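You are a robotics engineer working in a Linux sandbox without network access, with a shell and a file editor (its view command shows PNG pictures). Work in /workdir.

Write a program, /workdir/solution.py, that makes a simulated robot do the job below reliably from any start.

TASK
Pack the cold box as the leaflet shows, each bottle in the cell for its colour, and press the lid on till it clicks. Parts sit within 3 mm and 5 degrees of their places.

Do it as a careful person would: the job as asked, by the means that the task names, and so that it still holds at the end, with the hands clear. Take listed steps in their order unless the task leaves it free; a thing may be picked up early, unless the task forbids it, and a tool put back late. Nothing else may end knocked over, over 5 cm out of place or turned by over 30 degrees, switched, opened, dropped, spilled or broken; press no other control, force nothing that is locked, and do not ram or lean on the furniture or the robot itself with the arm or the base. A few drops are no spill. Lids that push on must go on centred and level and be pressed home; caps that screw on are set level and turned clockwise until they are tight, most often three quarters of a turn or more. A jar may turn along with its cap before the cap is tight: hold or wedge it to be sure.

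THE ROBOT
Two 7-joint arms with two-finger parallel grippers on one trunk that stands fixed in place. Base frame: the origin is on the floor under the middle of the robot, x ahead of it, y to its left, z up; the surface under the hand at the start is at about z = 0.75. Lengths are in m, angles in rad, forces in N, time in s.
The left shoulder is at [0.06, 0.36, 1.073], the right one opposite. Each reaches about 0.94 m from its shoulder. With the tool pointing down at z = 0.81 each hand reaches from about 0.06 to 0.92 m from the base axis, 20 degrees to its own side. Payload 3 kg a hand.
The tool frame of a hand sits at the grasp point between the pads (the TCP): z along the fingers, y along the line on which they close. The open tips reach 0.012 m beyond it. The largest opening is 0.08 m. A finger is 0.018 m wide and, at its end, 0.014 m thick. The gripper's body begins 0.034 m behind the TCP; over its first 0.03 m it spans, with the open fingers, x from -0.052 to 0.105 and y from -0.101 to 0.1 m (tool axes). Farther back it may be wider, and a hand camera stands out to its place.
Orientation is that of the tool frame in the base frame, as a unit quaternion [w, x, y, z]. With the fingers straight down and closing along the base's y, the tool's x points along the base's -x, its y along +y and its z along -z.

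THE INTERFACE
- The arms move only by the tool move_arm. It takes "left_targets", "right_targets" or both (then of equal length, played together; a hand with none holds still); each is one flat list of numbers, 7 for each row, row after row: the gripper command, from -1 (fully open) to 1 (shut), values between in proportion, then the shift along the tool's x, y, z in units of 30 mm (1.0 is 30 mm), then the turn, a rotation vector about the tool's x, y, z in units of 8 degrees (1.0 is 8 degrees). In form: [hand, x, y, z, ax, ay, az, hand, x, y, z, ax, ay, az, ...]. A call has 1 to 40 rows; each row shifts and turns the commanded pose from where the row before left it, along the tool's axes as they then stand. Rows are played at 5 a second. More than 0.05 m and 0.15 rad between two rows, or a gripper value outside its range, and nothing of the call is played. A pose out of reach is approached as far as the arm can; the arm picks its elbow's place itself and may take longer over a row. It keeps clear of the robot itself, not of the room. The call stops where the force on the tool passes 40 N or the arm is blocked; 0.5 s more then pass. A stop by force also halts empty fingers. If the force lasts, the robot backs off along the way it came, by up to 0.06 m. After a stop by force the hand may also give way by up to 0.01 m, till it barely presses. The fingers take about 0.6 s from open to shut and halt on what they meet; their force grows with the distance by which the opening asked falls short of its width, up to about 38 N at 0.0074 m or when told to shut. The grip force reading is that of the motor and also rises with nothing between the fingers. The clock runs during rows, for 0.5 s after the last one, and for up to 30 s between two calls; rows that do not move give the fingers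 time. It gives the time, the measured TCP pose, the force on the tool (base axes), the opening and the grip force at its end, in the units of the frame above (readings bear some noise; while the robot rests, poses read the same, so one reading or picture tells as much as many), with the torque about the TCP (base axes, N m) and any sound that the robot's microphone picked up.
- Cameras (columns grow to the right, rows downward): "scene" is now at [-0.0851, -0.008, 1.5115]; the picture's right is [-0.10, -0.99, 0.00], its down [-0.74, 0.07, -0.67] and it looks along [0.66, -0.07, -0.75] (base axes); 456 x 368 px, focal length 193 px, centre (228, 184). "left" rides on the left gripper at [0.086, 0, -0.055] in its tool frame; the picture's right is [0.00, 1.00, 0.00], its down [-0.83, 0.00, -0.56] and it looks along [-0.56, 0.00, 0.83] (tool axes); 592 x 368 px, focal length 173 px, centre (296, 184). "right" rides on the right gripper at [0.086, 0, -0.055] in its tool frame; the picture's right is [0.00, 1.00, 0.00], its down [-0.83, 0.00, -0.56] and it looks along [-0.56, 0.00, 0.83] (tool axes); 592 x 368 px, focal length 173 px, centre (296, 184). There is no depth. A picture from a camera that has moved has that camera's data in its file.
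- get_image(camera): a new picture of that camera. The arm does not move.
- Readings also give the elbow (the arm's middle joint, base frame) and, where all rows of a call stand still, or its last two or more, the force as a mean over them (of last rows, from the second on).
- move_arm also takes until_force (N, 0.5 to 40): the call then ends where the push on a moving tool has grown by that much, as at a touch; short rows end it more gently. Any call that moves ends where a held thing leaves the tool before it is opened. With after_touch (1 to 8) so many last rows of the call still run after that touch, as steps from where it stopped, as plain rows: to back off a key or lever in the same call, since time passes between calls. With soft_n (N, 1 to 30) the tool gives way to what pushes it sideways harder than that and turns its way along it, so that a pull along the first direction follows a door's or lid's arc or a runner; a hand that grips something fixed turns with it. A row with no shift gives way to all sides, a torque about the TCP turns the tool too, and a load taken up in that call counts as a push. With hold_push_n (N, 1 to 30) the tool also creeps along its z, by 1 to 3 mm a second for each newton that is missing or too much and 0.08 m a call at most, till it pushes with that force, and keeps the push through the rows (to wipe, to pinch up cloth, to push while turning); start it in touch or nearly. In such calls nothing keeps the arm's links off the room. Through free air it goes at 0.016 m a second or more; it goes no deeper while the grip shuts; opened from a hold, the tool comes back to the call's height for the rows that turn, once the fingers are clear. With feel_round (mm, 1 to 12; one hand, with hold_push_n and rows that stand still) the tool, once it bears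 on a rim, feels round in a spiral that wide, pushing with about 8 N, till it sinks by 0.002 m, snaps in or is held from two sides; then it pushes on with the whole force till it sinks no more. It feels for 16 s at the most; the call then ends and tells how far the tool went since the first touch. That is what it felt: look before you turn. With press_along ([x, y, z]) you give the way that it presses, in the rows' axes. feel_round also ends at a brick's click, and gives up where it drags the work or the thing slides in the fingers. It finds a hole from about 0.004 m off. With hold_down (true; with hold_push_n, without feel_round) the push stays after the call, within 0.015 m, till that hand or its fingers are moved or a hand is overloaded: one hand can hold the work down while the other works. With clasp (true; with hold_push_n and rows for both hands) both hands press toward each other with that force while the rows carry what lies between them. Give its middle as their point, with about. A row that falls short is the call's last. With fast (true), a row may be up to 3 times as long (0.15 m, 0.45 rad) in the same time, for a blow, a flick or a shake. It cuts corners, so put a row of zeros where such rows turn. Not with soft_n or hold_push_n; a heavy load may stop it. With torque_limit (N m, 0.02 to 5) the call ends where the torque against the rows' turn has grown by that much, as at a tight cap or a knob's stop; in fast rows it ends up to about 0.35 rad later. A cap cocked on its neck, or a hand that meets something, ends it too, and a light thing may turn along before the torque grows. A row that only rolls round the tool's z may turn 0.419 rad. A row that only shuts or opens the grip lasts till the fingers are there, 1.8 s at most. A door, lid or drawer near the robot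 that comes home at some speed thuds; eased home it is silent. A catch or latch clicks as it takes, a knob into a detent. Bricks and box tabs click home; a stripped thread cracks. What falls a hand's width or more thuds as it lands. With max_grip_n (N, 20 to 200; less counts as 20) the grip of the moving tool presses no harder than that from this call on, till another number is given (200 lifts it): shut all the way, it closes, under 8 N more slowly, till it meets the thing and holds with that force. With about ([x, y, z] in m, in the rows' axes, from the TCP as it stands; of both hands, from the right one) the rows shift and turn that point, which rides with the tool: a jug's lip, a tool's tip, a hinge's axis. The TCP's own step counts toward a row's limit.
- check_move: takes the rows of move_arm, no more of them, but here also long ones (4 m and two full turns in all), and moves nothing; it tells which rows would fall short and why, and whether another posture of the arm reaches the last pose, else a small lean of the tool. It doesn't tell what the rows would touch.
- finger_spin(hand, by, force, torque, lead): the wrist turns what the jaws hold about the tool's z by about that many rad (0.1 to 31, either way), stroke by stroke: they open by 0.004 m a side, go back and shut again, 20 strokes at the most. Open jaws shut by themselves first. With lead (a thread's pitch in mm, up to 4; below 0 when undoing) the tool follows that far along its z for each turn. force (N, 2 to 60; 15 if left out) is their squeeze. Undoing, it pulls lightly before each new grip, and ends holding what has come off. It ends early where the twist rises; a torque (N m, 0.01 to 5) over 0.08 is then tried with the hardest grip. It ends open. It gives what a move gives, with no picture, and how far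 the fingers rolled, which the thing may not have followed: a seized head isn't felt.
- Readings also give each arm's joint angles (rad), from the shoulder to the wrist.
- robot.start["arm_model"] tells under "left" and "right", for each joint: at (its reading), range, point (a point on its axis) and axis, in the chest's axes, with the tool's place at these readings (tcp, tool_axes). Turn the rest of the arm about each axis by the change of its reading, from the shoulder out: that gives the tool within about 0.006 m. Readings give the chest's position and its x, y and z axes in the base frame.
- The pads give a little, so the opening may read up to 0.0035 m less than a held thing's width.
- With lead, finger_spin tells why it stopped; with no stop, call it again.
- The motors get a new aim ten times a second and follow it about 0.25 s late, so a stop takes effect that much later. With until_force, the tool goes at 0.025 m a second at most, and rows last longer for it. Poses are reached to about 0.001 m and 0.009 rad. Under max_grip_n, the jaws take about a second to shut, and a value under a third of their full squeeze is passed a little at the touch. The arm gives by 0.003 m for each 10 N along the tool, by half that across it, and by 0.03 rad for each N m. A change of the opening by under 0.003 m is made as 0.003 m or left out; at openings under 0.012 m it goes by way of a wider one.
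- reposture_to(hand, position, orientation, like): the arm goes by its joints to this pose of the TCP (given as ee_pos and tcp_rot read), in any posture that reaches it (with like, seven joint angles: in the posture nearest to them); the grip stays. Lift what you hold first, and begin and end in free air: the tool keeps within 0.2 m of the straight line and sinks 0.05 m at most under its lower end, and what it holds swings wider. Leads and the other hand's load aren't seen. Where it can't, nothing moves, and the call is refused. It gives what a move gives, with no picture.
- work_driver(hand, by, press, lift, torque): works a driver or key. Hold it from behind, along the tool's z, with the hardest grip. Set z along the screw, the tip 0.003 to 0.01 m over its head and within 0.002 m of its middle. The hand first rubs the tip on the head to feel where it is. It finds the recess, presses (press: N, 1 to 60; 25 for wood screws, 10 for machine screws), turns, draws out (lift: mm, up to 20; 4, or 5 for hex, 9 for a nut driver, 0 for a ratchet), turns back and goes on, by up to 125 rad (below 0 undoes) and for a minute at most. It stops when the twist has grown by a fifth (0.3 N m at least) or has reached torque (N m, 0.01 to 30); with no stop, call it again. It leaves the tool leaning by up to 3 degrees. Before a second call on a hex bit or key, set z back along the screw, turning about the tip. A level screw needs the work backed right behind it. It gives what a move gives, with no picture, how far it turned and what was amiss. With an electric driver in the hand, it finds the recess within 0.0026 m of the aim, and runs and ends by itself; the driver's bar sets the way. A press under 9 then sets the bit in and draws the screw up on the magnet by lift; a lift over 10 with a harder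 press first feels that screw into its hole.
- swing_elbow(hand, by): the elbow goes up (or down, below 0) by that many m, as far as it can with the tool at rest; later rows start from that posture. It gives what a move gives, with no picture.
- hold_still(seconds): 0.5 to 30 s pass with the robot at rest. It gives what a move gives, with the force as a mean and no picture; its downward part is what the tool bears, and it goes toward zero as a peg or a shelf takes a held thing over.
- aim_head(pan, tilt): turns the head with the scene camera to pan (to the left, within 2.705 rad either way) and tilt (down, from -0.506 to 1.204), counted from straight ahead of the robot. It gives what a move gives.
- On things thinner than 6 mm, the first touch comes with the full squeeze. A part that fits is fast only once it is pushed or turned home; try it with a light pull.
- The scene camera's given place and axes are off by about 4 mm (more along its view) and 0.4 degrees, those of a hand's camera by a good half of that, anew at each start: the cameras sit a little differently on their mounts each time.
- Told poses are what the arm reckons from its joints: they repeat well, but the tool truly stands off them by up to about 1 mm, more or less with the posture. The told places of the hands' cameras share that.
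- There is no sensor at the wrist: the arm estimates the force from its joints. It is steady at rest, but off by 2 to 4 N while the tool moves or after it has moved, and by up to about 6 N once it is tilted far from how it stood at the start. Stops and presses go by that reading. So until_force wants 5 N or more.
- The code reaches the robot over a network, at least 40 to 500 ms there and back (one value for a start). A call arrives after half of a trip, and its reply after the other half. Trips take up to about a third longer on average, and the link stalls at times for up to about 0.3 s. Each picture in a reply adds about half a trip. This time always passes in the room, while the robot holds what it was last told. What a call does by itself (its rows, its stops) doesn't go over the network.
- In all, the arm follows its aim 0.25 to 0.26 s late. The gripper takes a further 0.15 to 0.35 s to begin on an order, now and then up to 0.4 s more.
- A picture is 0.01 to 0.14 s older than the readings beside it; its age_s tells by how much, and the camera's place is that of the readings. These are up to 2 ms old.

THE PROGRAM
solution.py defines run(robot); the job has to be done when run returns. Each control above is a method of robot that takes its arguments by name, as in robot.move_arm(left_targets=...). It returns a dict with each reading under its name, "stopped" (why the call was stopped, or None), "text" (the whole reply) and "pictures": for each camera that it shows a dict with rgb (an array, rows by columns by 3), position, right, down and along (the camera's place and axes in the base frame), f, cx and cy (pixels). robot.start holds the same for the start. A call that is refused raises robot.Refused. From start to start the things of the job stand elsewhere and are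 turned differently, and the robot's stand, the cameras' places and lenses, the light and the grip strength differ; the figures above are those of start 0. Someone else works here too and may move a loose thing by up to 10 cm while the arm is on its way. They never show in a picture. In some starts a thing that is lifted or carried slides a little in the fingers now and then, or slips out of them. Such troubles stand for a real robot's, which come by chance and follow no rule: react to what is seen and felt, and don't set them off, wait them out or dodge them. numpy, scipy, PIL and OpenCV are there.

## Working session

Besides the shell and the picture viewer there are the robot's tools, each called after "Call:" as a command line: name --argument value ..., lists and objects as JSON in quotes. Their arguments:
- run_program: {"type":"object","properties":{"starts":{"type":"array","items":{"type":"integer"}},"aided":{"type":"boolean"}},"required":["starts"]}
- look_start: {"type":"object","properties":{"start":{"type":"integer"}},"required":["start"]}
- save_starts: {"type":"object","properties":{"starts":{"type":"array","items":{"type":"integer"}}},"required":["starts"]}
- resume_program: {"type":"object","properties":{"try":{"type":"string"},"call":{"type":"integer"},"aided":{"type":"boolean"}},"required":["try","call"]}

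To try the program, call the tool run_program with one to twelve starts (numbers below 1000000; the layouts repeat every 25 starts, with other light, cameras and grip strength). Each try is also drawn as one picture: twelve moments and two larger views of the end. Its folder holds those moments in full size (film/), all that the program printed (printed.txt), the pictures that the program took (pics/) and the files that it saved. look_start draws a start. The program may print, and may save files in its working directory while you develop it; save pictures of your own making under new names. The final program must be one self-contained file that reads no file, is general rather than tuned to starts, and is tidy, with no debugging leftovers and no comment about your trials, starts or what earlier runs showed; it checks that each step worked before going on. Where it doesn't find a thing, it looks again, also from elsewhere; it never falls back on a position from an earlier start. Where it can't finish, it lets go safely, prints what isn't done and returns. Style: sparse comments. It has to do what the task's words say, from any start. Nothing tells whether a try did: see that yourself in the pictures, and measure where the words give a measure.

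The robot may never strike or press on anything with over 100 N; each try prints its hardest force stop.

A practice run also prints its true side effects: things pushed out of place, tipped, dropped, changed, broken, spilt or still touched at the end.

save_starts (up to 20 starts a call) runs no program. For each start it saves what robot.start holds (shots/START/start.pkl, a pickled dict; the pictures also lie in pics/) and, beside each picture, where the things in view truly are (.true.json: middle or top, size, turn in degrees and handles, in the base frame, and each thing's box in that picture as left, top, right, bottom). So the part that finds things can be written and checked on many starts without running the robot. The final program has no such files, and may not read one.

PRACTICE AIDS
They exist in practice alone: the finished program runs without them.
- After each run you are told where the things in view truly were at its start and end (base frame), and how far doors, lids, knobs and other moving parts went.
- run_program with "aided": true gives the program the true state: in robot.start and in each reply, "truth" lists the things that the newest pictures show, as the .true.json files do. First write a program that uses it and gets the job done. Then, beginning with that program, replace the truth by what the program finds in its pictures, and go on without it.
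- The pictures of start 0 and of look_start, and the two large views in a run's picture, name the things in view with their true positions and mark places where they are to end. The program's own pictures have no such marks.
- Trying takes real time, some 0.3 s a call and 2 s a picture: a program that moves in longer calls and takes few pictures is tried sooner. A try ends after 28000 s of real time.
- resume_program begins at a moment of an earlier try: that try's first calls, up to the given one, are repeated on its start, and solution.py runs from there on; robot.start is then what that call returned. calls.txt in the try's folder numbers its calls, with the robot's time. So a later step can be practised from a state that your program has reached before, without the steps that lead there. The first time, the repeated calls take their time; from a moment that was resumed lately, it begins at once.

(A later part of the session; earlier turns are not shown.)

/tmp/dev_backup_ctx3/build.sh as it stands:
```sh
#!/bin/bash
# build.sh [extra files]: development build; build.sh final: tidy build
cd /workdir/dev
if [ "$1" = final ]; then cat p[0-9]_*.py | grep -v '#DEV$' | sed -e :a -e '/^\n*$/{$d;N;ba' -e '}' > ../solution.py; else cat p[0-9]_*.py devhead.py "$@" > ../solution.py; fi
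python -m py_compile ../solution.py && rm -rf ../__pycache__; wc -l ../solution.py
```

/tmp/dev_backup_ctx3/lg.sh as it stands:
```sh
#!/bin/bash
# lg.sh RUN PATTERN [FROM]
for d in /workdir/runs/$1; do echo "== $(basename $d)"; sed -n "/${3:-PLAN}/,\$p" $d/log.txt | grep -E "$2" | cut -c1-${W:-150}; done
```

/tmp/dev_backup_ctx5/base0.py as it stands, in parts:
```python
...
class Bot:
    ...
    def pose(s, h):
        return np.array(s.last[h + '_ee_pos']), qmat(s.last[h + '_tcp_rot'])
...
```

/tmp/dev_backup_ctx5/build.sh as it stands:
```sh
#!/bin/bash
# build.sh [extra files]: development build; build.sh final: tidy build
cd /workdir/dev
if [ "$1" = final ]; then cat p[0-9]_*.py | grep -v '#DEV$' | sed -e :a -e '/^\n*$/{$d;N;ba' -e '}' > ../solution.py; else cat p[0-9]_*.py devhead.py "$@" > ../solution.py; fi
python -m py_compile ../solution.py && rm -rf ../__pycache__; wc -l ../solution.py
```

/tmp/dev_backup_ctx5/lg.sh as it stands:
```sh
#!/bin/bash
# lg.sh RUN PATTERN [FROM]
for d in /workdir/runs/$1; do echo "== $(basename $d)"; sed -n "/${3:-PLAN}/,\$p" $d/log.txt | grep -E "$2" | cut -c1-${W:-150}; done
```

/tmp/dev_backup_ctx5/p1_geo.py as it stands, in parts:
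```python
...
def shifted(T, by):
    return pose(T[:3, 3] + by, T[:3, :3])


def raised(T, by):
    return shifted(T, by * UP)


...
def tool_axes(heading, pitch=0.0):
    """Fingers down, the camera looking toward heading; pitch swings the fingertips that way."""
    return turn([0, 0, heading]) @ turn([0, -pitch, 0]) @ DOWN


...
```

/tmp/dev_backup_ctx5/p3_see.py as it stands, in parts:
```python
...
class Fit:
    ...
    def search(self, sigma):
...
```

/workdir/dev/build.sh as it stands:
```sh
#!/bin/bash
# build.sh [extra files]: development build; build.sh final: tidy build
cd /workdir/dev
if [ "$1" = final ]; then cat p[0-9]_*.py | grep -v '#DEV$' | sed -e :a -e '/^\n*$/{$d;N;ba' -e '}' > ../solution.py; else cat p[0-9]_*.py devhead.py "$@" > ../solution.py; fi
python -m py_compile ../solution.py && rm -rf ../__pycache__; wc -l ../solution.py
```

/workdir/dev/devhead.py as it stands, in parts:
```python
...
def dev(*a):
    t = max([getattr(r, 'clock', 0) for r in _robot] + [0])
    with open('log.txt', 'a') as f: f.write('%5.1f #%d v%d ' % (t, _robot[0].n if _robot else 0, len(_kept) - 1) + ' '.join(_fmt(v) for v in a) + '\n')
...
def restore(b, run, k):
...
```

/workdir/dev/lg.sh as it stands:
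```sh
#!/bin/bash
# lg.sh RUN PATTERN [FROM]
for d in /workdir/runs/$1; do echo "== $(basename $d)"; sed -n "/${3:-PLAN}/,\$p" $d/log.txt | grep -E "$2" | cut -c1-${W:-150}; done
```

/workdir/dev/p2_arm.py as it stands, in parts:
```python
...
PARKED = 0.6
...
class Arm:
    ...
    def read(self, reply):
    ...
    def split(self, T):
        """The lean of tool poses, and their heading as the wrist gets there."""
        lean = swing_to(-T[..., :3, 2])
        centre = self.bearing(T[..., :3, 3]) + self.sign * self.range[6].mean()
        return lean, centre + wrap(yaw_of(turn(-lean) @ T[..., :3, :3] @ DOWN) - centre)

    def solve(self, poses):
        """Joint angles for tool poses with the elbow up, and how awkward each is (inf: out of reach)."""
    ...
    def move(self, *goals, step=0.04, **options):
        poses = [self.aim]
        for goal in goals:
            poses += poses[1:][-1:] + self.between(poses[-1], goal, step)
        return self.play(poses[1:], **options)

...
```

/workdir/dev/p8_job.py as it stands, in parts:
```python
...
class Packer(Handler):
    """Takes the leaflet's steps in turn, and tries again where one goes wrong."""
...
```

```bash
cd /workdir/dev; W=210 ./lg.sh '021_start25' 'PLAN|STAGE|TROUBLE|STOP|SOUND|shut|set|bottle|FAILED' 'PLAN .* bottle\|STAGE' | head -80
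```

```text
== 021_start25
306.6 #159 v44 PLAN pink bottle left [0.0 0.0 86.5] lean 12 skew 75 drop 0 cost 0.119 from [375.3 81.9 0.9] tilt 0.412 to [-51.7 24.7 16.3]
317.3 #162 v45 refit pink bottle [84.7] 116 [0.5 -0.8 0.1 -11.2 3.2 0.0] 60.1 60.3 1
322.4 #165 v45 shut 29.2 33.3 [0.1 0.2 87.1]
325.0 #167 v45 STOP stopped in row 3 (left hand): the held thing left the tool; the commanded pose is now the measured one
325.0 #167 v45 TROUBLE the left hand did not get through (stopped in row 3 (left hand): the held thing left the tool; the commanded pose is now the measured one)
347.6 #180 v49 bottle pink 0.831 0.919 [373.3 126.0 35.1] 51.4
347.6 #180 v49 bottle pink 0.799 0.859 [274.6 -37.2 46.2] 0.196
347.6 #180 v49 bottle green 0.773 0.871 [492.9 37.6 37.0] 0.191
347.6 #180 v49 bottle green 0.733 0.849 [186.9 20.8 45.9] 0.442
347.6 #180 v49 bottle yellow 0.688 0.832 [301.2 134.9 37.8] 42.6
347.6 #180 v49 bottle yellow 0.638 0.92 [464.7 -25.2 12.4] 90.6
347.6 #180 v49 PLAN pink bottle left [0.0 0.0 86.5] lean 12 skew 105 drop 0 cost 0.139 from [274.7 -37.3 0.2] tilt 0.196 to [-51.7 24.7 16.3]
357.7 #183 v50 refit pink bottle [84.0] 116 [0.6 -0.8 0.0 -7.3 -4.7 -0.0] 57.7 57.4 1
363.5 #186 v50 shut 29.2 34.1 [-0.7 -0.4 86.7]
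378.9 #196 v53 check pink bottle 0.801 101 [0.5 -0.4 0.1 -4.5 -4.2 0.0] [0.8 0.3 1.0 3.9 11.0 10.0] 1
378.9 #196 v53 PLAN yellow bottle right [0.0 0.0 86.5] lean 36 skew 0 drop 0 cost 1.81 from [299.4 103.8 3.9] tilt 42.6 to [-0.5 24.3 16.2]
388.1 #199 v54 refit yellow bottle [83.3] 140 [0.6 -0.5 -0.8 -2.1 20.3 -0.0] 65 63 1
392.6 #202 v54 TROUBLE the fingers did not get down to the yellow bottle
401.1 #210 v58 bottle pink 0.87 0.917 [373.5 126.4 33.6] 52.8
401.1 #210 v58 bottle green 0.778 0.876 [493.2 37.6 36.6] 0.183
401.1 #210 v58 bottle green 0.735 0.857 [186.9 20.6 45.9] 0.309
401.1 #210 v58 bottle yellow 0.71 0.859 [301.3 135.3 37.3] 43.2
401.1 #210 v58 bottle yellow 0.616 0.925 [465.1 -25.3 11.9] 90.2
401.1 #210 v58 STAGE yellow bottle right [0.0 0.0 86.5] lean 63 skew 0 drop 0 cost 3.23 from [299.6 103.9 3.8] tilt 43.2 to [315.0 -55.0 0.0]
409.8 #212 v59 refit yellow bottle [80.7] 168 [0.5 -0.3 -1.3 -0.5 35.1 0.0] 79.7 80.3 1
414.4 #215 v59 TROUBLE the fingers did not get down to the yellow bottle
423.3 #223 v63 bottle pink 0.862 0.922 [373.2 127.1 33.6] 53.2
423.3 #223 v63 bottle green 0.777 0.865 [492.9 38.0 37.0] 0.153
423.3 #223 v63 bottle green 0.735 0.833 [186.8 21.3 46.2] 0.29
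423.3 #223 v63 bottle yellow 0.701 0.852 [301.4 136.1 37.7] 43.5
423.3 #223 v63 bottle yellow 0.659 0.912 [464.7 -25.0 12.5] 90.5
423.3 #223 v63 STAGE yellow bottle right [0.0 0.0 86.5] lean -81 skew 180 drop 0 cost 3.59 from [299.5 104.5 4.4] tilt 43.5 to [315.0 -55.0 0.0]
439.3 #225 v64 refit yellow bottle [89.3] 98 [-1.5 -0.3 -0.9 -1.7 6.0 -0.0] 49.9 50.6 0.985
444.4 #228 v64 shut 28.9 33.8 [0.5 0.1 87.6]
450.0 #230 v64 TROUBLE the right hand did not get through (out of reach)
455.9 #233 v65 STOP stopped in row 20 (right hand): the held thing left the tool; the commanded pose is now the measured one
455.9 #233 v65 TROUBLE the right hand did not get through (stopped in row 20 (right hand): the held thing left the tool; the commanded pose is now the measured one)
475.4 #245 v69 bottle pink 0.858 0.917 [373.0 127.7 33.7] 52.8
475.4 #245 v69 bottle yellow 0.791 0.905 [296.9 109.5 37.2] 0.525
475.4 #245 v69 bottle green 0.78 0.882 [493.0 38.3 37.1] 0.126
475.4 #245 v69 bottle green 0.732 0.856 [186.6 21.9 46.2] 0.493
475.4 #245 v69 bottle yellow 0.644 0.917 [464.7 -24.6 12.3] 90.4
475.4 #245 v69 PLAN yellow bottle left [0.0 0.0 86.5] lean 12 skew 90 drop 0 cost 0.138 from [297.0 109.9 -8.8] tilt 0.525 to [-0.5 24.3 16.2]
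486.5 #248 v70 refit yellow bottle [86.3] 118 [0.7 -1.8 -0.4 -5.7 -1.2 0.0] 61.5 61.8 1
492.6 #251 v70 shut 29.2 34.2 [-0.7 -0.4 85.7]
507.7 #261 v73 check yellow bottle 0.831 105 [1.7 -0.5 1.1 -4.8 -20.8 0.1] [0.7 0.3 1.0 4.8 11.6 9.9] 1
507.7 #261 v73 PLAN green bottle right [0.0 0.0 86.5] lean 0 skew 165 drop 0 cost 0.000475 from [186.3 21.6 0.2] tilt 0.493 to [50.4 24.9 15.6]
517.1 #264 v74 refit green bottle [86.4] 108 [0.2 0.4 0.0 -4.9 1.1 0.0] 50.6 49.2 1
523.0 #267 v74 shut 29.2 34.2 [-0.5 0.5 86.3]
525.5 #269 v74 STOP stopped in row 4 (right hand): the held thing left the tool; the commanded pose is now the measured one
525.5 #269 v74 TROUBLE the right hand did not get through (stopped in row 4 (right hand): the held thing left the tool; the commanded pose is now the measured one)
542.0 #281 v78 bottle pink 0.853 0.928 [372.8 127.5 34.0] 52.7
542.0 #281 v78 bottle green 0.775 0.884 [492.7 38.2 37.2] 0.164
542.0 #281 v78 bottle green 0.74 0.847 [179.6 5.7 46.7] 0.143
542.0 #281 v78 bottle yellow 0.659 0.926 [464.4 -24.7 12.6] 90.6
542.0 #281 v78 PLAN green bottle right [0.0 0.0 86.5] lean 0 skew 165 drop 0 cost 0.000237 from [179.5 5.6 0.7] tilt 0.143 to [50.4 24.9 15.6]
547.9 #283 v79 refit green bottle [81.5] 108 [0.1 0.3 0.2 -5.1 0.3 0.0] 48.5 48.3 1
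553.2 #286 v79 shut 29.2 33.4 [0.0 -0.2 86.6]
557.1 #288 v79 TROUBLE the right hand did not get through (out of reach)
564.5 #292 v80 set -0.2 [-1.7 -0.3 0.6]
578.4 #302 v84 bottle pink 0.847 0.906 [373.4 127.8 33.8] 52.5
578.4 #302 v84 bottle green 0.774 0.866 [493.2 38.1 37.0] 0.0338
578.4 #302 v84 bottle green 0.757 0.858 [178.7 5.9 46.4] 0.275
578.4 #302 v84 bottle yellow 0.667 0.93 [464.9 -24.7 12.2] 90.4
578.4 #302 v84 PLAN green bottle right [0.0 0.0 86.5] lean 0 skew 165 drop 0 cost 0.000249 from [178.6 5.8 0.4] tilt 0.275 to [50.4 24.9 15.6]
583.8 #304 v85 refit green bottle [83.5] 106 [-0.2 0.0 0.1 -6.6 5.7 0.0] 49.8 49.1 1
589.8 #307 v85 shut 29.2 34 [0.4 0.3 87.5]
593.5 #309 v85 TROUBLE the right hand did not get through (out of reach)
600.8 #313 v86 set -0.197 [-0.8 1.7 1.1]
614.0 #323 v90 bottle pink 0.841 0.922 [373.2 127.9 33.4] 52.7
614.0 #323 v90 bottle green 0.776 0.887 [492.9 38.1 37.2] 0.101
614.0 #323 v90 bottle green 0.749 0.852 [178.3 4.4 46.4] 0.342
614.0 #323 v90 bottle yellow 0.655 0.927 [464.6 -24.7 12.3] 90.5
614.0 #323 v90 PLAN green bottle right [0.0 0.0 86.5] lean 0 skew 165 drop 0 cost 0.00025 from [178.1 4.2 0.4] tilt 0.342 to [50.4 24.9 15.6]
619.1 #325 v91 refit green bottle [82.7] 108 [0.2 0.1 0.1 -4.8 -0.4 0.0] 47.9 48.3 1
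624.2 #328 v91 shut 29.2 34 [-0.0 -0.1 87.6]
627.1 #330 v91 STOP stopped in row 5 (right hand): the held thing left the tool; the commanded pose is now the measured one
627.1 #330 v91 SOUND heard thud
627.1 #330 v91 TROUBLE the right hand did not get through (stopped in row 5 (right hand): the held thing left the tool; the commanded pose is now the measured one)
```

```bash
cd /workdir/dev; W=210 ./lg.sh '021_start25' 'PLAN|STAGE|TROUBLE|STOP|SOUND|shut|set|FAILED' '^627.1' | head -40; cat > e9.py <<'E'

def _work(self):
    for a in self.arms:
        dev(a.side, 'joints', a.joints * 10, 'mine', a.solve([a.at])[0] * 10, a.range.T * 10)
    dev(self.robot.start['text'][:1500])
Packer.work = _work
Packer.withdraw = lambda s, a: None
E
./build.sh e9.py
```

```text
== 021_start25
627.1 #330 v91 STOP stopped in row 5 (right hand): the held thing left the tool; the commanded pose is now the measured one
627.1 #330 v91 SOUND heard thud
627.1 #330 v91 TROUBLE the right hand did not get through (stopped in row 5 (right hand): the held thing left the tool; the commanded pose is now the measured one)
643.0 #342 v95 PLAN green bottle right [0.0 0.0 86.5] lean 0 skew 165 drop 0 cost 0.000102 from [174.0 -11.7 0.6] tilt 0.666 to [50.4 24.9 15.6]
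653.9 #347 v96 shut 29.2 34 [-0.1 0.0 86.3]
655.2 #348 v96 STOP stopped in row 4 (right hand): the held thing left the tool; the commanded pose is now the measured one
655.2 #348 v96 TROUBLE the green bottle did not come up
671.6 #360 v100 PLAN green bottle right [0.0 0.0 86.5] lean 0 skew 165 drop 0 cost 9.92e-05 from [173.1 -14.0 0.4] tilt 0.354 to [50.4 24.9 15.6]
682.0 #365 v101 shut 29.2 33.9 [0.3 0.1 86.5]
685.7 #367 v101 TROUBLE the right hand did not get through (out of reach)
693.6 #371 v102 set 0.201 [-1.3 1.0 0.5]
706.9 #381 v106 PLAN green bottle right [0.0 0.0 86.5] lean 0 skew 165 drop 0 cost 9.31e-05 from [172.7 -14.3 -0.2] tilt 0.457 to [50.4 24.9 15.6]
717.2 #386 v107 shut 29.2 33.6 [0.2 -0.1 85.9]
721.0 #388 v107 TROUBLE the right hand did not get through (out of reach)
721.0 #388 v107 FAILED the right hand did not get through (out of reach)
728.5 #392 v108 set -0.302 [-0.8 0.1 -0.3]
1938 ../solution.py
```

Call:
resume_program --try "021_start25" --call 288 --aided true

```text
start 25: the program ran to its end; ended at 557 s after 0 calls; force stops 0; side effects: cold bottle2 is still touched; picture: runs/022_start25/film.png
truly, at the start (base frame, m): long divider middle [0.672, 0.148, 0.787], turned -135.0 degrees; short divider middle [0.679, 0.233, 0.787], turned -135.0 degrees; short divider middle [0.587, 0.142, 0.787], turned -135.0 degrees; ice pack middle [0.469, -0.023, 0.802], turned -135.0 degrees; ice pack middle [0.412, -0.08, 0.802], turned -135.0 degrees; pink yoghurt bottle middle [0.531, -0.285, 0.805], turned 46.0 degrees; yellow yoghurt bottle middle [0.392, -0.272, 0.771], turned -47.0 degrees; green yoghurt bottle middle [0.621, -0.109, 0.805], turned -3.0 degrees; yellow yoghurt bottle middle [0.62, -0.269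, 0.796], turned -132.0 degrees; green yoghurt bottle middle [0.417, -0.336, 0.796], turned 30.0 degrees; pink yoghurt bottle middle [0.518, -0.129, 0.805], turned -135.0 degrees; temperature logger middle [0.54, 0.033, 0.803], turned -135.0 degrees; cold box lid middle [0.953, 0.33, 0.795], turned 4.0 degrees; cold box leaflet middle [0.659, -0.373, 0.883], turned -135.0 degrees; packing board middle [0.695, 0.083, 0.767], turned -135.0 degrees; cold box middle [0.739, 0.039, 0.801], turned -135.0 degrees
truly, at the end (base frame, m): long divider middle [0.738, 0.04, 0.803], turned -135.0 degrees; short divider middle [0.755, 0.058, 0.803], turned 135.0 degrees; short divider middle [0.721, 0.023, 0.803], turned 135.0 degrees; ice pack middle [0.814, 0.117, 0.818], turned -135.0 degrees; ice pack middle [0.664, -0.035, 0.818], turned -135.0 degrees; pink yoghurt bottle middle [0.564, -0.314, 0.793], turned 42.0 degrees; yellow yoghurt bottle middle [0.392, -0.272, 0.771], turned -47.0 degrees; green yoghurt bottle middle [0.707, -0.024, 0.946], turned 15.0 degrees; yellow yoghurt bottle middle [0.759, 0.021, 0.821], turned -89.0 degrees; green yoghurt bottle middle [0.417, -0.336, 0.796], turned 30.0 degrees; pink yoghurt bottle middle [0.794, 0.058, 0.821], turned -132.0 degrees; temperature logger middle [0.659, -0.003, 0.819], turned -135.0 degrees; cold box lid middle [0.953, 0.33, 0.795], turned 4.0 degrees; cold box middle [0.739, 0.04, 0.801], turned -135.0 degrees; packing board middle [0.695, 0.083, 0.767], turned -135.0 degrees; woven sack middle [1.023, -0.096, 1.122]
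The box is packed and shut.
```

```bash
cat /workdir/runs/022_start25/log.txt | cut -c1-900
```

```text
  0.0 #0 v-1 left joints [-0.9 -5.8 -4.7 25.7 -2.8 11.2 2.4] mine [-6.0 -5.2 0.0 25.8 0.0 10.8 -0.0] [-28.6 -17.3 -28.6 1.0 -28.6 -5.8 -36.5 28.6 17.3 28.6 30.4 28.6 31.2 20.8]
  0.0 #0 v-1 right joints [28.6 -13.0 -16.1 12.5 -13.0 16.2 4.5] mine [4.8 6.6 0.0 13.3 -0.0 11.6 -0.4] [-28.6 -17.3 -28.6 1.0 -28.6 -5.8 -36.5 28.6 17.3 28.6 30.4 28.6 31.2 20.8]
  0.0 #0 v-1 clock: 557.1
left_ee_pos: [0.374, 0.5742, 1.0726]
left_tcp_rot: [0.0, -0.295, 0.956, 0.0]
left_ft_force: [1.2, -1.1, 1.3]
left_torque: [0.01, -0.02, 0.01]
left_opening: 0.0363
left_finger_force: 0.2
left_joint angles: [-0.086, -0.583, -0.471, 2.574, -0.283, 1.115, 0.239]
left_elbow: [-0.0558, 0.3879, 1.3769]
right_ee_pos: [0.7089, -0.023, 0.9863]
right_tcp_rot: [0.0, -0.258, 0.966, -0.001]
right_ft_force: [-1.7, 0.1, -1.4]
right_torque: [0.13, -0.3, 0.08]
right_opening: 0.0292
right_finger_force: 33.7
right_joint angles: [2.861, -1.302, -1.611, 1.248, -1.304, 1.618, 0.445]
right_elbow: [0.376, -0.365, 1.154]
right hand out of reach, approached as far as the arm can: row 8 (row 8: joint 1 at its end (1 is at the shoulder); short by 0.015 m and 0.0 rad)
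right joints allow a turn about the tool's z of: [1.571, -4.014]
chest position: [0.0004, 0.0001, 1.073]
chest axes: [[1.0, 0.0, -0.0001], [0.0, 1.0, -0.0001], [0.0001, 0.0001, 1.0]]
head pan, tilt: [-0.047, 0.813]
  0.0 #0 v-1 DONE
```

```bash
cd /workdir/dev; cat > e9.py <<'E'

def _work(self):
    restore(self,'021_start25',79)
    arm=self.arms[1]; arm.width=0; arm.aim=arm.at
    def show(tag):
        dev(tag, 'joints', arm.joints * 10, 'mine', arm.solve([arm.at])[0] * 10, np.array(arm.reply['right_elbow'])*100, arm.at[:3,3]*100, arm.reply['clock'])
    show('start')
    arm.read(self.robot.swing_elbow(hand='right',by=0.3)); show('swung'); dev(arm.reply['text'][-400:])
    for out,up in ((0.45,0.15),(0.38,0.0)):
        way=-PARKED
        home = pose(arm.shoulder + (out * np.cos(way), out * np.sin(way), up), tool_axes(way))
        dev(arm.move(raised(arm.aim,.1),raised(home,0.15-up),home)); show('home')
        q=arm.solve([arm.aim])[0][0]
        x,y,z,w=Rotation.from_matrix(arm.aim[:3,:3]).as_quat()
        try:
            arm.read(self.robot.reposture_to(hand='right',position=[float(v) for v in arm.aim[:3,3]],orientation=[float(v) for v in (w,x,y,z)],like=[float(v) for v in q]))
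            show('reposed'); dev(arm.reply['text'][-500:])
        except self.robot.Refused as e: dev('REFUSED',e)
        arm.aim=arm.at
Packer.work = _work
Packer.withdraw = lambda s, a: None
E
./build.sh e9.py
```

```text
1952 ../solution.py
```

Call:
resume_program --try "021_start25" --call 288 --aided true

```text
start 25: the program ran to its end; ended at 561 s after 5 calls; force stops 0; side effects: cold bottle2 is still touched; picture: runs/023_start25/film.png
truly, at the start (base frame, m): long divider middle [0.672, 0.148, 0.787], turned -135.0 degrees; short divider middle [0.679, 0.233, 0.787], turned -135.0 degrees; short divider middle [0.587, 0.142, 0.787], turned -135.0 degrees; ice pack middle [0.469, -0.023, 0.802], turned -135.0 degrees; ice pack middle [0.412, -0.08, 0.802], turned -135.0 degrees; pink yoghurt bottle middle [0.531, -0.285, 0.805], turned 46.0 degrees; yellow yoghurt bottle middle [0.392, -0.272, 0.771], turned -47.0 degrees; green yoghurt bottle middle [0.621, -0.109, 0.805], turned -3.0 degrees; yellow yoghurt bottle middle [0.62, -0.269, 0.796], turned -132.0 degrees; green yoghurt bottle middle [0.417, -0.336, 0.796], turned 30.0 degrees; pink yoghurt bottle middle [0.518, -0.129, 0.805], turned -135.0 degrees; temperature logger middle [0.54, 0.033, 0.803], turned -135.0 degrees; cold box lid middle [0.953, 0.33, 0.795], turned 4.0 degrees; cold box leaflet middle [0.659, -0.373, 0.883], turned -135.0 degrees; packing board middle [0.695, 0.083, 0.767], turned -135.0 degrees; cold box middle [0.739, 0.039, 0.801], turned -135.0 degrees
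truly, at the end (base frame, m): long divider middle [0.738, 0.04, 0.803], turned -135.0 degrees; short divider middle [0.755, 0.058, 0.803], turned 135.0 degrees; short divider middle [0.721, 0.023, 0.803], turned 135.0 degrees; ice pack middle [0.814, 0.117, 0.818], turned -135.0 degrees; ice pack middle [0.664, -0.035, 0.818], turned -135.0 degrees; pink yoghurt bottle middle [0.564, -0.314, 0.793], turned 42.0 degrees; yellow yoghurt bottle middle [0.392, -0.272, 0.771], turned -47.0 degrees; green yoghurt bottle middle [0.708, -0.025, 0.961], turned 15.0 degrees; yellow yoghurt bottle middle [0.759, 0.021, 0.821], turned -89.0 degrees; green yoghurt bottle middle [0.417, -0.336, 0.796], turned 30.0 degrees; pink yoghurt bottle middle [0.794, 0.058, 0.821], turned -132.0 degrees; temperature logger middle [0.659, -0.003, 0.819], turned -135.0 degrees; cold box lid middle [0.953, 0.33, 0.795], turned 4.0 degrees; cold box middle [0.739, 0.04, 0.801], turned -135.0 degrees; packing board middle [0.695, 0.083, 0.767], turned -135.0 degrees; woven sack middle [1.023, -0.096, 1.122]
The box is packed and shut.
```

```bash
cat /workdir/runs/023_start25/log.txt | cut -c1-400
```

```text
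  0.0 #0 v-1 start joints [28.6 -13.0 -16.1 12.5 -13.0 16.2 4.5] mine [4.8 6.6 0.0 13.3 -0.0 11.6 -0.4] [37.6 -36.5 115.4] [70.9 -2.3 98.6] 557
558.0 #1 v-1 swung joints [28.6 -13.0 -16.1 12.5 -13.1 16.2 4.5] mine [4.8 6.5 0.0 13.3 -0.0 11.5 -0.4] [37.6 -36.6 115.4] [70.9 -2.4 98.7] 558
558.0 #1 v-1  0.7, -0.9]
right_torque: [0.04, -0.19, 0.1]
right_opening: 0.0292
right_finger_force: 33.7
right_joint angles: [2.859, -1.302, -1.611, 1.25, -1.306, 1.618, 0.445]
right_elbow: [0.3761, -0.3659, 1.154]
right hand out of reach, approached as far as the arm can: row 1
chest position: [0.0002, -0.0, 1.073]
chest axes: [[1.0, 0.0, 0.0], [0.0, 1.0, 0.0], [0.0, 0.0, 1.0]]
head pan, tilt: [-0.047, 0.813]
558.9 #2 v-1 out of reach
558.9 #2 v-1 home joints [28.6 -12.9 -16.1 12.4 -13.0 16.3 4.4] mine [4.8 6.5 0.0 13.3 -0.0 11.7 -0.4] [37.6 -36.6 115.7] [70.9 -2.5 99.4] 559
558.9 #2 v-1 REFUSED it found no way there; nothing moved
560.5 #3 v-1 out of reach
560.5 #3 v-1 home joints [28.6 -12.8 -16.0 12.3 -12.9 16.4 4.4] mine [4.8 6.4 0.0 13.2 -0.0 11.8 -0.4] [37.5 -36.4 116.0] [70.9 -2.5 100.2] 560
560.5 #3 v-1 REFUSED it found no way there; nothing moved
560.5 #3 v-1 DONE
```

```bash
cd /workdir/dev; cat > e9.py <<'E'

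def _work(self):
    restore(self,'021_start25',79)
    arm=self.arms[1]; arm.width=0; arm.aim=arm.at
    def show(tag):
        dev(tag, 'joints', arm.joints * 10, 'mine', arm.solve([arm.at])[0] * 10, np.array(arm.reply['right_elbow'])*100, arm.at[:3,3]*100, arm.reply['clock'])
    show('start')
    dev(arm.move(shifted(arm.aim,(-.1,-.1,0)))); show('back')
    for out,up,way in ((0.38,0.05,-.6),(0.45,0.15,-.6),(0.55,0.1,-.6),(0.55,0.25,-.3)):
        home = pose(arm.shoulder + (out * np.cos(way), out * np.sin(way), up), tool_axes(way))
        dev(arm.move(home)); show('home')
        q=arm.solve([arm.aim])[0][0]
        x,y,z,w=Rotation.from_matrix(arm.aim[:3,:3]).as_quat()
        try:
            arm.read(self.robot.reposture_to(hand='right',position=[float(v) for v in arm.aim[:3,3]],orientation=[float(v) for v in (w,x,y,z)],like=[float(v) for v in q]))
            show('reposed'); dev(arm.reply['text'][-500:])
            break
        except self.robot.Refused as e: dev('REFUSED',e)
        arm.aim=arm.at
Packer.work = _work
Packer.withdraw = lambda s, a: None
E
./build.sh e9.py
```

```text
1952 ../solution.py
```

Call:
resume_program --try "021_start25" --call 288

```text
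start 25: the program ran to its end; ended at 566 s after 3 calls; force stops 0; side effects: cold bottle2 is still touched; picture: runs/024_start25/film.png
truly, at the start (base frame, m): long divider middle [0.672, 0.148, 0.787], turned -135.0 degrees; short divider middle [0.679, 0.233, 0.787], turned -135.0 degrees; short divider middle [0.587, 0.142, 0.787], turned -135.0 degrees; ice pack middle [0.469, -0.023, 0.802], turned -135.0 degrees; ice pack middle [0.412, -0.08, 0.802], turned -135.0 degrees; pink yoghurt bottle middle [0.531, -0.285, 0.805], turned 46.0 degrees; yellow yoghurt bottle middle [0.392, -0.272, 0.771], turned -47.0 degrees; green yoghurt bottle middle [0.621, -0.109, 0.805], turned -3.0 degrees; yellow yoghurt bottle middle [0.62, -0.269, 0.796], turned -132.0 degrees; green yoghurt bottle middle [0.417, -0.336, 0.796], turned 30.0 degrees; pink yoghurt bottle middle [0.518, -0.129, 0.805], turned -135.0 degrees; temperature logger middle [0.54, 0.033, 0.803], turned -135.0 degrees; cold box lid middle [0.953, 0.33, 0.795], turned 4.0 degrees; cold box leaflet middle [0.659, -0.373, 0.883], turned -135.0 degrees; packing board middle [0.695, 0.083, 0.767], turned -135.0 degrees; cold box middle [0.739, 0.039, 0.801], turned -135.0 degrees
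truly, at the end (base frame, m): long divider middle [0.738, 0.04, 0.803], turned -135.0 degrees; short divider middle [0.721, 0.023, 0.803], turned 135.0 degrees; ice pack middle [0.814, 0.117, 0.818], turned -135.0 degrees; ice pack middle [0.664, -0.035, 0.818], turned -135.0 degrees; pink yoghurt bottle middle [0.564, -0.314, 0.793], turned 42.0 degrees; yellow yoghurt bottle middle [0.392, -0.272, 0.771], turned -47.0 degrees; green yoghurt bottle middle [0.373, -0.574, 1.084], turned -49.0 degrees; yellow yoghurt bottle middle [0.759, 0.021, 0.821], turned -89.0 degrees; green yoghurt bottle middle [0.417, -0.336, 0.796], turned 30.0 degrees; pink yoghurt bottle middle [0.794, 0.058, 0.821], turned -132.0 degrees; cold box lid middle [0.953, 0.33, 0.795], turned 4.0 degrees
The box is packed and shut.
```

```bash
cat /workdir/runs/024_start25/log.txt | cut -c1-400
```

```text
  0.0 #0 v-1 start joints [28.6 -13.0 -16.1 12.5 -13.0 16.2 4.5] mine [4.8 6.6 0.0 13.3 -0.0 11.6 -0.4] [37.6 -36.5 115.4] [70.9 -2.3 98.6] 557
558.5 #1 v-1 None
558.5 #1 v-1 back joints [23.6 -12.8 -14.8 18.9 -12.7 15.7 6.0] mine [4.1 2.4 0.0 19.9 -0.0 9.2 -1.1] [33.2 -51.3 117.0] [60.9 -12.3 98.7] 558
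562.6 #2 v-1 None
562.6 #2 v-1 home joints [9.6 -14.4 -9.3 23.7 -9.9 19.0 9.2] mine [-6.0 -5.5 0.0 24.8 -0.0 12.2 -0.0] [-6.2 -64.9 116.4] [37.4 -57.5 112.2] 563
566.0 #3 v-1 reposed joints [-6.1 -5.5 0.1 24.8 0.0 12.2 -0.1] mine [-6.0 -5.6 0.0 24.8 -0.0 12.2 -0.0] [-1.8 -30.4 138.5] [37.4 -57.5 112.3] 566
566.0 #3 v-1 -0.283, 1.115, 0.237]
left_elbow: [-0.056, 0.387, 1.3771]
right_ee_pos: [0.3744, -0.5749, 1.1233]
right_tcp_rot: [0.0, 0.295, 0.956, -0.001]
right_ft_force: [-0.6, -0.2, -1.3]
right_torque: [0.12, -0.11, 0.14]
right_opening: 0.0292
right_finger_force: 33.4
right_joint angles: [-0.611, -0.553, 0.01, 2.477, 0.003, 1.22, -0.005]
right_elbow: [-0.018, -0.3041, 1.3848]
chest position: [0.0002, -0.0, 1.073]
chest axes: [[1.0, 0.0, 0.0], [0.0, 1.0, 0.0], [0.0, 0.0, 1.0]]
head pan, tilt: [-0.047, 0.813]
566.0 #3 v-1 DONE
```

```bash
cd /workdir/runs; for d in */; do [ -f $d/log.txt ] && awk -v d=$d '/PLAN|STAGE/{p=$5" "$6} /shut/{t=$1; n++} /left the tool/&&/STOP/{print d, p, "after", $1-t, $6,$7,$8} END{if(n>3)print d, "lifts", n}' $d/log.txt; done | column -c 200
```

```text
bash: column: command not found
```

```bash
cd /workdir/dev; for s in 25 34 29 26 35 39 31 33; do echo "== $s"; grep -E "gauge" /workdir/runs/021_start$s/log.txt | awk '{print}' | sed -E 's/.*gauge //' | awk '{gsub(/\[|\]/,""); if ($5>2.5||$5<-2.5||$3>2.5||$3<-2.5||$7>50||$7<-50) print}' | head -8; done
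```

```text
== 25
== 34
== 29
== 26
== 35
== 39
== 31
== 33
```

```bash
cd /workdir/runs; for d in */; do [ -f $d/log.txt ] && awk -v d=$d '/PLAN|STAGE/{p=$5" "$6} /shut/{t=$1; n++} /left the tool/&&/STOP/{print d, p, "after", $1-t, $6,$7,$8} END{if(n>3)print d, "lifts", n}' $d/log.txt; done; grep -h gauge 021_start25/log.txt | cut -c1-130 | head -40
```

```text
009_start12/ lifts 13
011_start12/  after 457.1 in row 1
011_start12/  after 464.8 in row 3
013_start10/ lifts 7
013_start11/ lifts 6
013_start12/ lifts 7
013_start14/ lifts 4
013_start3/ lifts 7
013_start7/ lifts 7
015_start25/ ice pack after 1.4 in row 4
015_start25/ lifts 5
015_start29/ lifts 10
015_start31/ lifts 5
015_start33/ lifts 10
015_start34/ green bottle after 1.8 in row 4
015_start34/ lifts 9
015_start39/ lifts 9
021_start25/ pink bottle after 2.6 in row 3
021_start25/ yellow bottle after 11.5 in row 20
021_start25/ green bottle after 2.5 in row 4
021_start25/ green bottle after 2.9 in row 5
021_start25/ green bottle after 1.3 in row 4
021_start25/ lifts 17
021_start26/ lifts 15
021_start29/ lifts 15
021_start31/ lifts 10
021_start33/ lifts 10
021_start34/ lid left after 5.2 in row 12
021_start34/ lifts 15
021_start35/ lifts 16
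021_start39/ lifts 13
 65.6 #38 v15 gauge 0.797 114 [0.0 0.1 0.0 0.8 -0.0 0.2] 53.7 far 53.7 [0.0 0.1 0.0 0.8 -0.0 0.2] 2.2
 66.6 #40 v16 gauge 0.811 116 [0.0 0.1 -0.0 0.0 -0.0 0.3] 57.2 far 57.2 [0.0 0.1 -0.0 0.0 -0.0 0.3] 2.2
101.0 #59 v21 gauge 0.934 83 [-0.0 0.2 -0.0 -0.6 -0.0 0.4] 55 far 55 [-0.0 0.2 -0.0 -0.6 -0.0 0.4] 2.6
102.0 #61 v22 gauge 0.942 83 [-0.0 0.2 -0.0 -0.1 -0.0 0.8] 54.6 far 54.6 [-0.0 0.2 -0.0 -0.1 -0.0 0.8] 2.6
154.2 #84 v27 gauge 0.936 81 [-0.0 0.2 -0.0 -0.8 -0.0 -0.2] 52.5 far 52.5 [-0.0 0.2 -0.0 -0.8 -0.0 -0.2] 2.6
155.3 #86 v28 gauge 0.938 81 [-0.0 0.2 -0.0 -0.8 -0.0 0.3] 52.8 far 52.8 [-0.0 0.2 -0.0 -0.8 -0.0 0.3] 2.6
204.7 #109 v33 gauge 0.957 112 [0.6 0.2 0.6 -2.7 -1.4 -0.1] 75.4 far 76 [0.7 0.2 0.6 -2.6 -0.8 -0.3] 20
205.6 #111 v34 gauge 0.957 112 [0.6 0.1 0.6 -3.1 -0.9 -0.4] 74.8 far 75.4 [0.7 0.2 0.6 -3.2 -0.5 -0.3] 20
245.7 #130 v38 gauge 0.946 114 [0.5 0.2 0.5 2.9 0.5 0.0] 75.3 far 75.7 [0.5 0.2 0.5 2.9 0.8 -0.1] 20
246.6 #132 v39 gauge 0.957 113 [0.5 0.2 0.5 2.1 0.9 -0.1] 75 far 75.2 [0.5 0.2 0.5 2.1 1.2 -0.1] 20
290.6 #150 v42 gauge 0.825 46 [0.3 -0.0 0.6 -3.6 -0.3 0.0] 26.4 far 28.3 [0.5 0.4 1.1 -2.0 23.2 -0.1] 13.7
291.5 #152 v43 gauge 0.804 36 [0.3 0.4 0.6 0.0 -0.4 -0.1] 19.4 far 21.5 [0.5 0.4 1.2 -0.0 24.0 -0.1] 13.7
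368.9 #189 v51 gauge 0.848 121 [1.0 0.2 -0.5 -0.2 8.6 0.1] 62 far 62.1 [1.3 0.2 -0.6 -0.1 10.0 0.1] 28.9
369.9 #191 v52 gauge 0.867 121 [0.9 0.1 -0.4 1.0 8.4 -0.0] 65.4 far 65.1 [1.2 0.2 -0.6 0.6 10.0 0.0] 28.9
497.6 #254 v71 gauge 0.846 121 [0.3 0.2 1.1 1.5 6.9 -0.0] 60.7 far 60.2 [0.5 0.2 1.1 1.5 7.9 -0.0] 29.2
498.6 #256 v72 gauge 0.854 121 [0.2 0.2 1.2 1.4 5.9 0.0] 62.4 far 62.5 [0.2 0.2 1.2 1.4 6.2 0.0] 29.2
```

```bash
cd /workdir/runs; cat > /tmp/g.py <<'E'
import glob,re
for d in sorted(glob.glob('/workdir/runs/0[12]*')):
    try: L=open(d+'/log.txt').read().split('\n')
    except: continue
    p=''
    for l in L:
        if 'PLAN' in l or 'STAGE' in l: p=' '.join(l.split()[4:6])
        m=re.search(r'gauge (\S+) (\d+) \[(.*?)\] (\S+) far (\S+) \[(.*?)\]',l)
        if m and 'lid' not in p:
            v=[float(x) for x in m[6].split()]
            if float(m[5])>float(m[4])+3 or abs(v[0])>2.5 or abs(v[2])>2.5 or abs(v[4])>40 or float(m[1])<.65: print(d[-12:],p,l[:150])
E
python /tmp/g.py; grep -A12 "left the tool" 015_start25/log.txt | cut -c1-170 | head -20;  grep -B6 -A5 "left the tool" 011_start12/log.txt | cut -c1-170 | head -30
```

```text
/015_start25 long divider  66.2 #40 v16 gauge 0.607 118 [-0.0 0.0 0.0 2.3 0.0 1.2] 37.4 far 37.4 [-0.0 0.0 0.0 2.3 0.0 1.2] 2.2
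/015_start29 ice pack 217.0 #100 v29 gauge 0.904 93 [0.7 -0.1 -0.1 -0.3 -0.3 -4.5] 55.8 far 59.3 [1.0 -0.1 -0.4 -0.2 6.8 -3.7] 19.8
/015_start29 ice pack 218.4 #102 v30 gauge 0.886 93 [0.7 0.0 -0.2 0.4 1.5 -0.3] 56.9 far 60.1 [1.0 -0.1 -0.5 0.9 9.1 -2.3] 19.8
/015_start29 logger left 298.6 #138 v37 gauge 0.762 49 [0.1 -0.4 0.4 0.7 4.7 0.0] 25.2 far 31.8 [0.7 -0.3 0.0 -5.6 -8.8 0.0] 13.4
/015_start29 logger left 300.0 #140 v38 gauge 0.691 49 [0.1 -0.4 0.4 0.9 4.4 0.0] 21.6 far 32.2 [0.9 -0.4 -0.2 -5.3 -11.2 0.0] 13.4
/015_start29 yellow bottle 369.2 #178 v49 gauge 0.747 101 [0.4 0.9 0.3 1.8 6.5 0.0] 43.6 far 47.2 [1.0 0.8 -0.1 3.2 13.4 -0.0] 28.8
/015_start29 green bottle 401.0 #193 v53 gauge 0.55 120 [-0.8 0.8 0.6 4.6 0.9 0.0] 22.5 far 43 [-4.2 0.4 0.2 4.9 -13.4 0.0] 29.1
/015_start31 ice pack 218.8 #111 v33 gauge 0.776 74 [0.6 0.2 0.2 0.1 -10.4 -4.0] 32.9 far 34.8 [0.4 0.0 0.2 -1.2 41.2 1.9] 19.9
/015_start31 ice pack 240.9 #125 v37 gauge 0.781 72 [0.0 0.1 -0.8 3.2 11.2 -2.1] 32.3 far 41.8 [-1.8 0.3 -3.0 0.0 -20.4 -0.5] 19.9
/015_start31 ice pack 264.8 #139 v41 gauge 0.887 55 [1.3 0.1 -0.2 -1.4 -7.9 -0.2] 30.9 far 36.7 [2.1 0.0 1.3 -1.0 -13.6 -1.7] 19.9
/015_start31 ice pack 273.6 #145 v43 gauge 0.768 51 [0.3 -0.3 -0.1 -5.3 0.8 0.4] 22.6 far 34.9 [2.4 -0.0 1.6 -2.2 -27.2 -0.6] 19.9
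/015_start31 ice pack 301.9 #162 v47 gauge 0.769 90 [0.5 0.2 0.6 0.9 -6.0 -2.9] 41.6 far 50.1 [0.7 0.0 1.6 -5.1 -34.9 -6.5] 19.9
/015_start31 ice pack 328.4 #182 v53 gauge 0.767 88 [0.0 0.3 -0.4 -3.6 18.4 -0.6] 39.5 far 45.6 [0.8 0.2 -0.1 -3.5 43.8 -2.1] 19.9
/015_start31 ice pack 337.5 #188 v55 gauge 0.785 88 [0.0 0.3 0.5 -3.6 13.6 -0.5] 40.6 far 47.3 [1.0 0.2 -0.1 -1.7 46.7 -1.5] 19.9
/015_start31 ice pack 345.8 #194 v57 gauge 0.699 88 [-0.8 0.3 -0.3 -2.5 34.7 -0.5] 25.1 far 48.1 [0.6 0.3 -0.4 -2.3 83.6 -0.6] 19.9
/015_start33 ice pack 220.7 #107 v32 gauge 0.85 97 [1.1 0.4 -0.2 -8.1 3.4 -1.5] 51.2 far 56.1 [1.5 0.5 -1.0 -8.3 13.2 0.8] 20
/015_start33 ice pack 222.1 #109 v33 gauge 0.855 97 [1.1 0.4 -0.0 -8.0 4.2 -1.7] 51 far 55.2 [1.5 0.5 -0.5 -7.6 16.9 0.5] 20
/015_start33 ice pack 261.4 #126 v36 gauge 0.842 98 [0.9 0.5 -0.4 -14.5 -0.1 -4.6] 44.2 far 47.7 [1.6 0.6 -1.1 -13.7 14.9 -1.4] 20
/015_start34 ice pack 270.7 #128 v37 gauge 0.666 95 [-0.2 0.0 0.6 -3.1 9.8 1.1] 26.7 far 33.4 [0.5 -0.0 1.1 -0.8 25.5 2.2] 19.8
/015_start34 pink bottle 359.6 #164 v44 gauge 0.692 117 [-0.7 0.4 -0.1 0.1 11.1 -0.0] 37.5 far 41.7 [-1.4 0.4 0.1 1.1 22.0 -0.0] 29.1
/015_start34 pink bottle 361.3 #166 v45 gauge 0.659 117 [-0.7 0.4 -0.0 -1.0 11.4 -0.0] 33 far 38.8 [-1.4 0.4 0.1 -0.1 22.0 -0.0] 29.1
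/015_start34 yellow bottle 385.4 #179 v48 gauge 0.675 100 [0.2 1.2 -0.2 2.8 8.7 0.1] 30.2 far 35.7 [1.0 1.1 -0.7 3.6 18.1 0.1] 29.1
/015_start34 yellow bottle 387.1 #181 v49 gauge 0.658 100 [0.3 1.2 -0.2 2.0 9.0 0.0] 27.8 far 31.4 [1.3 1.1 -0.9 3.3 19.8 0.0] 29.1
/015_start39 ice pack 229.0 #109 v32 gauge 0.865 69 [0.2 0.4 0.1 -4.8 -7.9 -0.5] 36.7 far 42.7 [0.5 0.4 -4.1 -5.1 -12.1 -0.5] 19.7
/015_start39 ice pack 230.2 #111 v33 gauge 0.788 70 [-1.1 0.1 0.2 -5.1 1.7 -0.1] 32.2 far 38.2 [1.6 0.0 -0.8 -4.1 44.4 0.0] 19.7
/015_start39 logger right 314.1 #150 v41 gauge 0.8 40 [0.0 -0.2 0.3 0.1 1.6 0.0] 23.6 far 28 [-1.3 -0.2 2.2 -0.4 -10.2 0.0] 13.6
/015_start39 pink bottle 345.5 #165 v44 gauge 0.596 119 [-0.2 0.1 1.1 -3.7 5.1 -0.1] 25.9 far 40.7 [-1.5 0.3 2.0 2.6 -2.7 0.0] 29
/015_start39 yellow bottle 371.4 #180 v48 gauge 0.75 107 [-0.3 0.1 1.0 0.1 16.1 0.1] 37.5 far 42.9 [-0.3 0.2 1.1 -3.4 27.5 0.0] 29
/015_start39 yellow bottle 372.6 #182 v49 gauge 0.754 105 [-0.3 0.1 1.0 1.1 16.0 -0.0] 36.8 far 40.8 [-0.2 0.2 1.2 -5.6 30.4 -0.1] 29
/015_start39 green bottle 395.8 #195 v52 gauge 0.739 104 [0.0 0.0 1.0 6.3 8.4 0.1] 37.8 far 45.9 [-0.1 0.1 1.3 3.3 21.8 -0.1] 28.8
/015_start39 green bottle 397.0 #197 v53 gauge 0.751 104 [0.1 -0.0 1.0 8.1 6.1 0.0] 38.7 far 44.6 [-0.6 0.2 1.5 -2.1 20.8 -0.0] 28.8
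/021_start26 ice pack 239.9 #125 v36 gauge 0.938 103 [0.4 0.3 1.2 0.3 8.8 2.2] 62 far 63.1 [-0.5 0.2 3.3 0.3 2.1 0.7] 19.7
/021_start26 pink bottle 307.7 #159 v43 gauge 0.804 102 [1.9 0.5 0.1 9.5 21.0 -0.1] 43.1 far 46.2 [2.7 0.5 -0.3 9.6 27.0 -0.1] 29.2
/021_start26 yellow bottle 379.2 #204 v55 gauge 0.804 103 [1.5 0.1 -0.0 -1.8 23.8 -0.0] 46.9 far 50.9 [2.3 0.1 -0.5 -2.2 28.3 0.0] 29.2
/021_start26 yellow bottle 380.1 #206 v56 gauge 0.796 103 [1.7 0.1 -0.2 -2.5 23.9 0.0] 46.4 far 50 [2.5 0.1 -0.6 -2.5 28.2 -0.1] 29.2
/021_start29 green bottle 551.8 #256 v68 gauge 0.751 89 [-0.6 0.1 0.5 5.8 11.3 -0.1] 39 far 40.6 [1.5 0.4 -0.5 2.4 48.5 -0.0] 28.8
/021_start29 pink bottle 580.7 #271 v72 gauge 0.725 90 [-0.5 0.1 0.5 3.2 7.7 -0.0] 37.6 far 37.3 [-2.7 0.2 2.5 3.0 -0.6 0.0] 28.8
/021_start29 pink bottle 582.2 #273 v73 gauge 0.721 90 [-0.7 0.1 0.7 3.3 7.9 -0.0] 37.5 far 38.9 [-2.9 0.2 2.7 2.4 -0.6 -0.0] 28.8
/021_start31 logger right 308.2 #154 v43 gauge 0.78 36 [0.1 0.1 0.2 0.6 0.7 -0.0] 20.1 far 20.1 [-0.9 0.1 1.8 0.9 50.5 -0.0] 13.9
/021_start33 long divider  70.2 #38 v15 gauge 0.527 121 [-0.0 0.5 -0.0 4.9 0.0 -1.0] 27.6 far 27.6 [-0.0 0.5 -0.0 4.9 0.0 -1.0] 2.3
/021_start33 long divider  71.8 #40 v16 gauge 0.51 117 [-0.0 0.5 -0.0 0.3 0.0 -1.6] 24.1 far 24.1 [-0.0 0.5 -0.0 0.3 0.0 -1.6] 2.3
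/021_start33 ice pack 268.8 #130 v38 gauge 0.896 103 [0.0 0.6 0.9 0.4 -1.8 -1.6] 58.6 far 62.1 [-0.7 0.5 2.0 0.5 -8.2 -3.3] 20
/021_start33 logger right 316.4 #150 v42 gauge 0.816 44 [0.1 0.8 0.2 4.2 0.8 -0.1] 25.7 far 24.3 [-0.2 0.8 1.7 4.3 66.2 -0.1] 13.8
/021_start33 logger right 317.8 #152 v43 gauge 0.789 36 [0.1 0.8 0.2 3.4 0.6 -0.1] 20.6 far 18.4 [-0.3 0.8 1.5 3.8 88.1 -0.1] 13.8
/021_start34 logger right 327.2 #150 v42 gauge 0.841 43 [-0.1 0.4 -0.1 3.3 0.5 -0.1] 26.7 far 26 [-0.3 0.4 2.1 2.7 43.4 -0.1] 13.8
/021_start34 logger right 328.6 #152 v43 gauge 0.835 35 [-0.0 -0.1 -0.0 -0.2 -0.1 0.0] 21.9 far 23.6 [0.0 -0.1 1.9 -1.1 -47.0 0.0] 13.8
/021_start34 pink bottle 369.2 #168 v46 gauge 0.737 108 [0.9 0.3 0.4 -3.5 5.0 0.1] 37.2 far 43.4 [2.3 0.2 -0.8 -3.3 7.1 0.0] 29.1
/021_start34 pink bottle 370.8 #170 v47 gauge 0.73 108 [0.9 0.3 0.2 -3.5 9.3 -0.0] 38.8 far 44 [2.0 0.3 -0.6 -3.3 10.0 0.0] 29.1
/021_start34 yellow bottle 491.1 #226 v60 gauge 0.788 103 [1.7 0.3 -0.9 -0.8 24.4 -0.0] 43.5 far 44.2 [2.6 0.4 -1.4 -1.3 28.5 -0.0] 29.1
/021_start34 yellow bottle 492.6 #228 v61 gauge 0.77 103 [0.6 0.3 0.7 -0.4 16.7 0.0] 42.7 far 45.8 [2.8 0.3 -1.5 -0.9 30.3 0.0] 29.1
/021_start34 pink bottle 545.2 #256 v68 gauge 0.648 100 [0.5 0.3 -0.2 1.6 36.0 0.0] 31.9 far 31.1 [-4.2 0.3 2.5 1.3 39.0 -0.0] 29.1
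/021_start34 pink bottle 546.8 #258 v69 gauge 0.648 100 [0.6 0.4 -0.2 0.8 34.7 -0.0] 31.7 far 28.4 [-4.0 0.3 2.4 0.7 37.8 0.0] 29.1
/021_start35 ice pack 249.3 #113 v33 gauge 0.93 106 [-0.7 -0.6 1.5 -3.2 2.2 2.7] 60.4 far 61.8 [-1.4 -0.6 2.6 -3.4 -4.8 1.8] 19.8
/021_start39 logger right 324.7 #152 v42 gauge 0.78 45 [0.0 0.1 0.1 1.4 0.8 -0.0] 25 far 24.5 [-0.5 0.1 1.8 0.7 59.9 -0.0] 13.4
/021_start39 logger right 325.9 #154 v43 gauge 0.803 37 [0.1 0.1 0.2 1.4 0.5 -0.0] 21.2 far 20.9 [-0.6 0.1 1.8 1.1 68.6 -0.0] 13.4
236.0 #124 v35 STOP stopped in row 4 (left hand): the held thing left the tool; the commanded pose is now the measured one
236.0 #124 v35 TROUBLE the ice pack did not come up (stopped in row 4 (left hand): the held thing left the tool; the commanded pose is now the measured one)
236.0 #125 v36    true [-106.8 -0.3 16.0] tilt 0 span -0 boxerr [0.5 -0.9 -0.1 -0.4 -3.5 -17.0]
236.0 #125 v36 FAILED still holding
454.7 #1 v-1 w 0.0235 23.5 4.3 [-0.9 0.6 1.4]
456.1 #2 v-1 w 0.0235 23.2 3.1 [-0.8 0.6 1.3]
457.1 #3 v-1 STOP stopped in row 1 (left hand): the held thing left the tool; the commanded pose is now the measured one
458.6 #4 v-1 up 23.2 3.7 [-2.0 1.3 0.4]
458.6 #5 v-1 KEY taken 
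458.6 #5 v0 TRUTH cold box lid [-310.2 -68.1 39.4] [0.268, 0.133, 0.072] -33 0 [0.763, 0.835]
464.8 #8 v0 STOP stopped in row 3 (left hand): the held thing left the tool; the commanded pose is now the measured one
464.8 #8 v0 w 0.022 18.2 27.5 [-2.0 0.4 5.1]
466.2 #9 v0 w 0.022 22.1 2.3 [-1.8 0.5 4.4]
469.2 #11 v0 up 22.4 0.1 [-1.4 1.4 1.3]
469.2 #12 v1 TRUTH cold box lid [-310.2 -68.1 35.4] [0.268, 0.133, 0.072] -33 0 [0.759, 0.831]
471.1 #13 v1 STOP stopped in row 3 (left hand): the force on the tool passed its limit at 40 N (the readings are from after the stop); the commanded pose is now the measu
```

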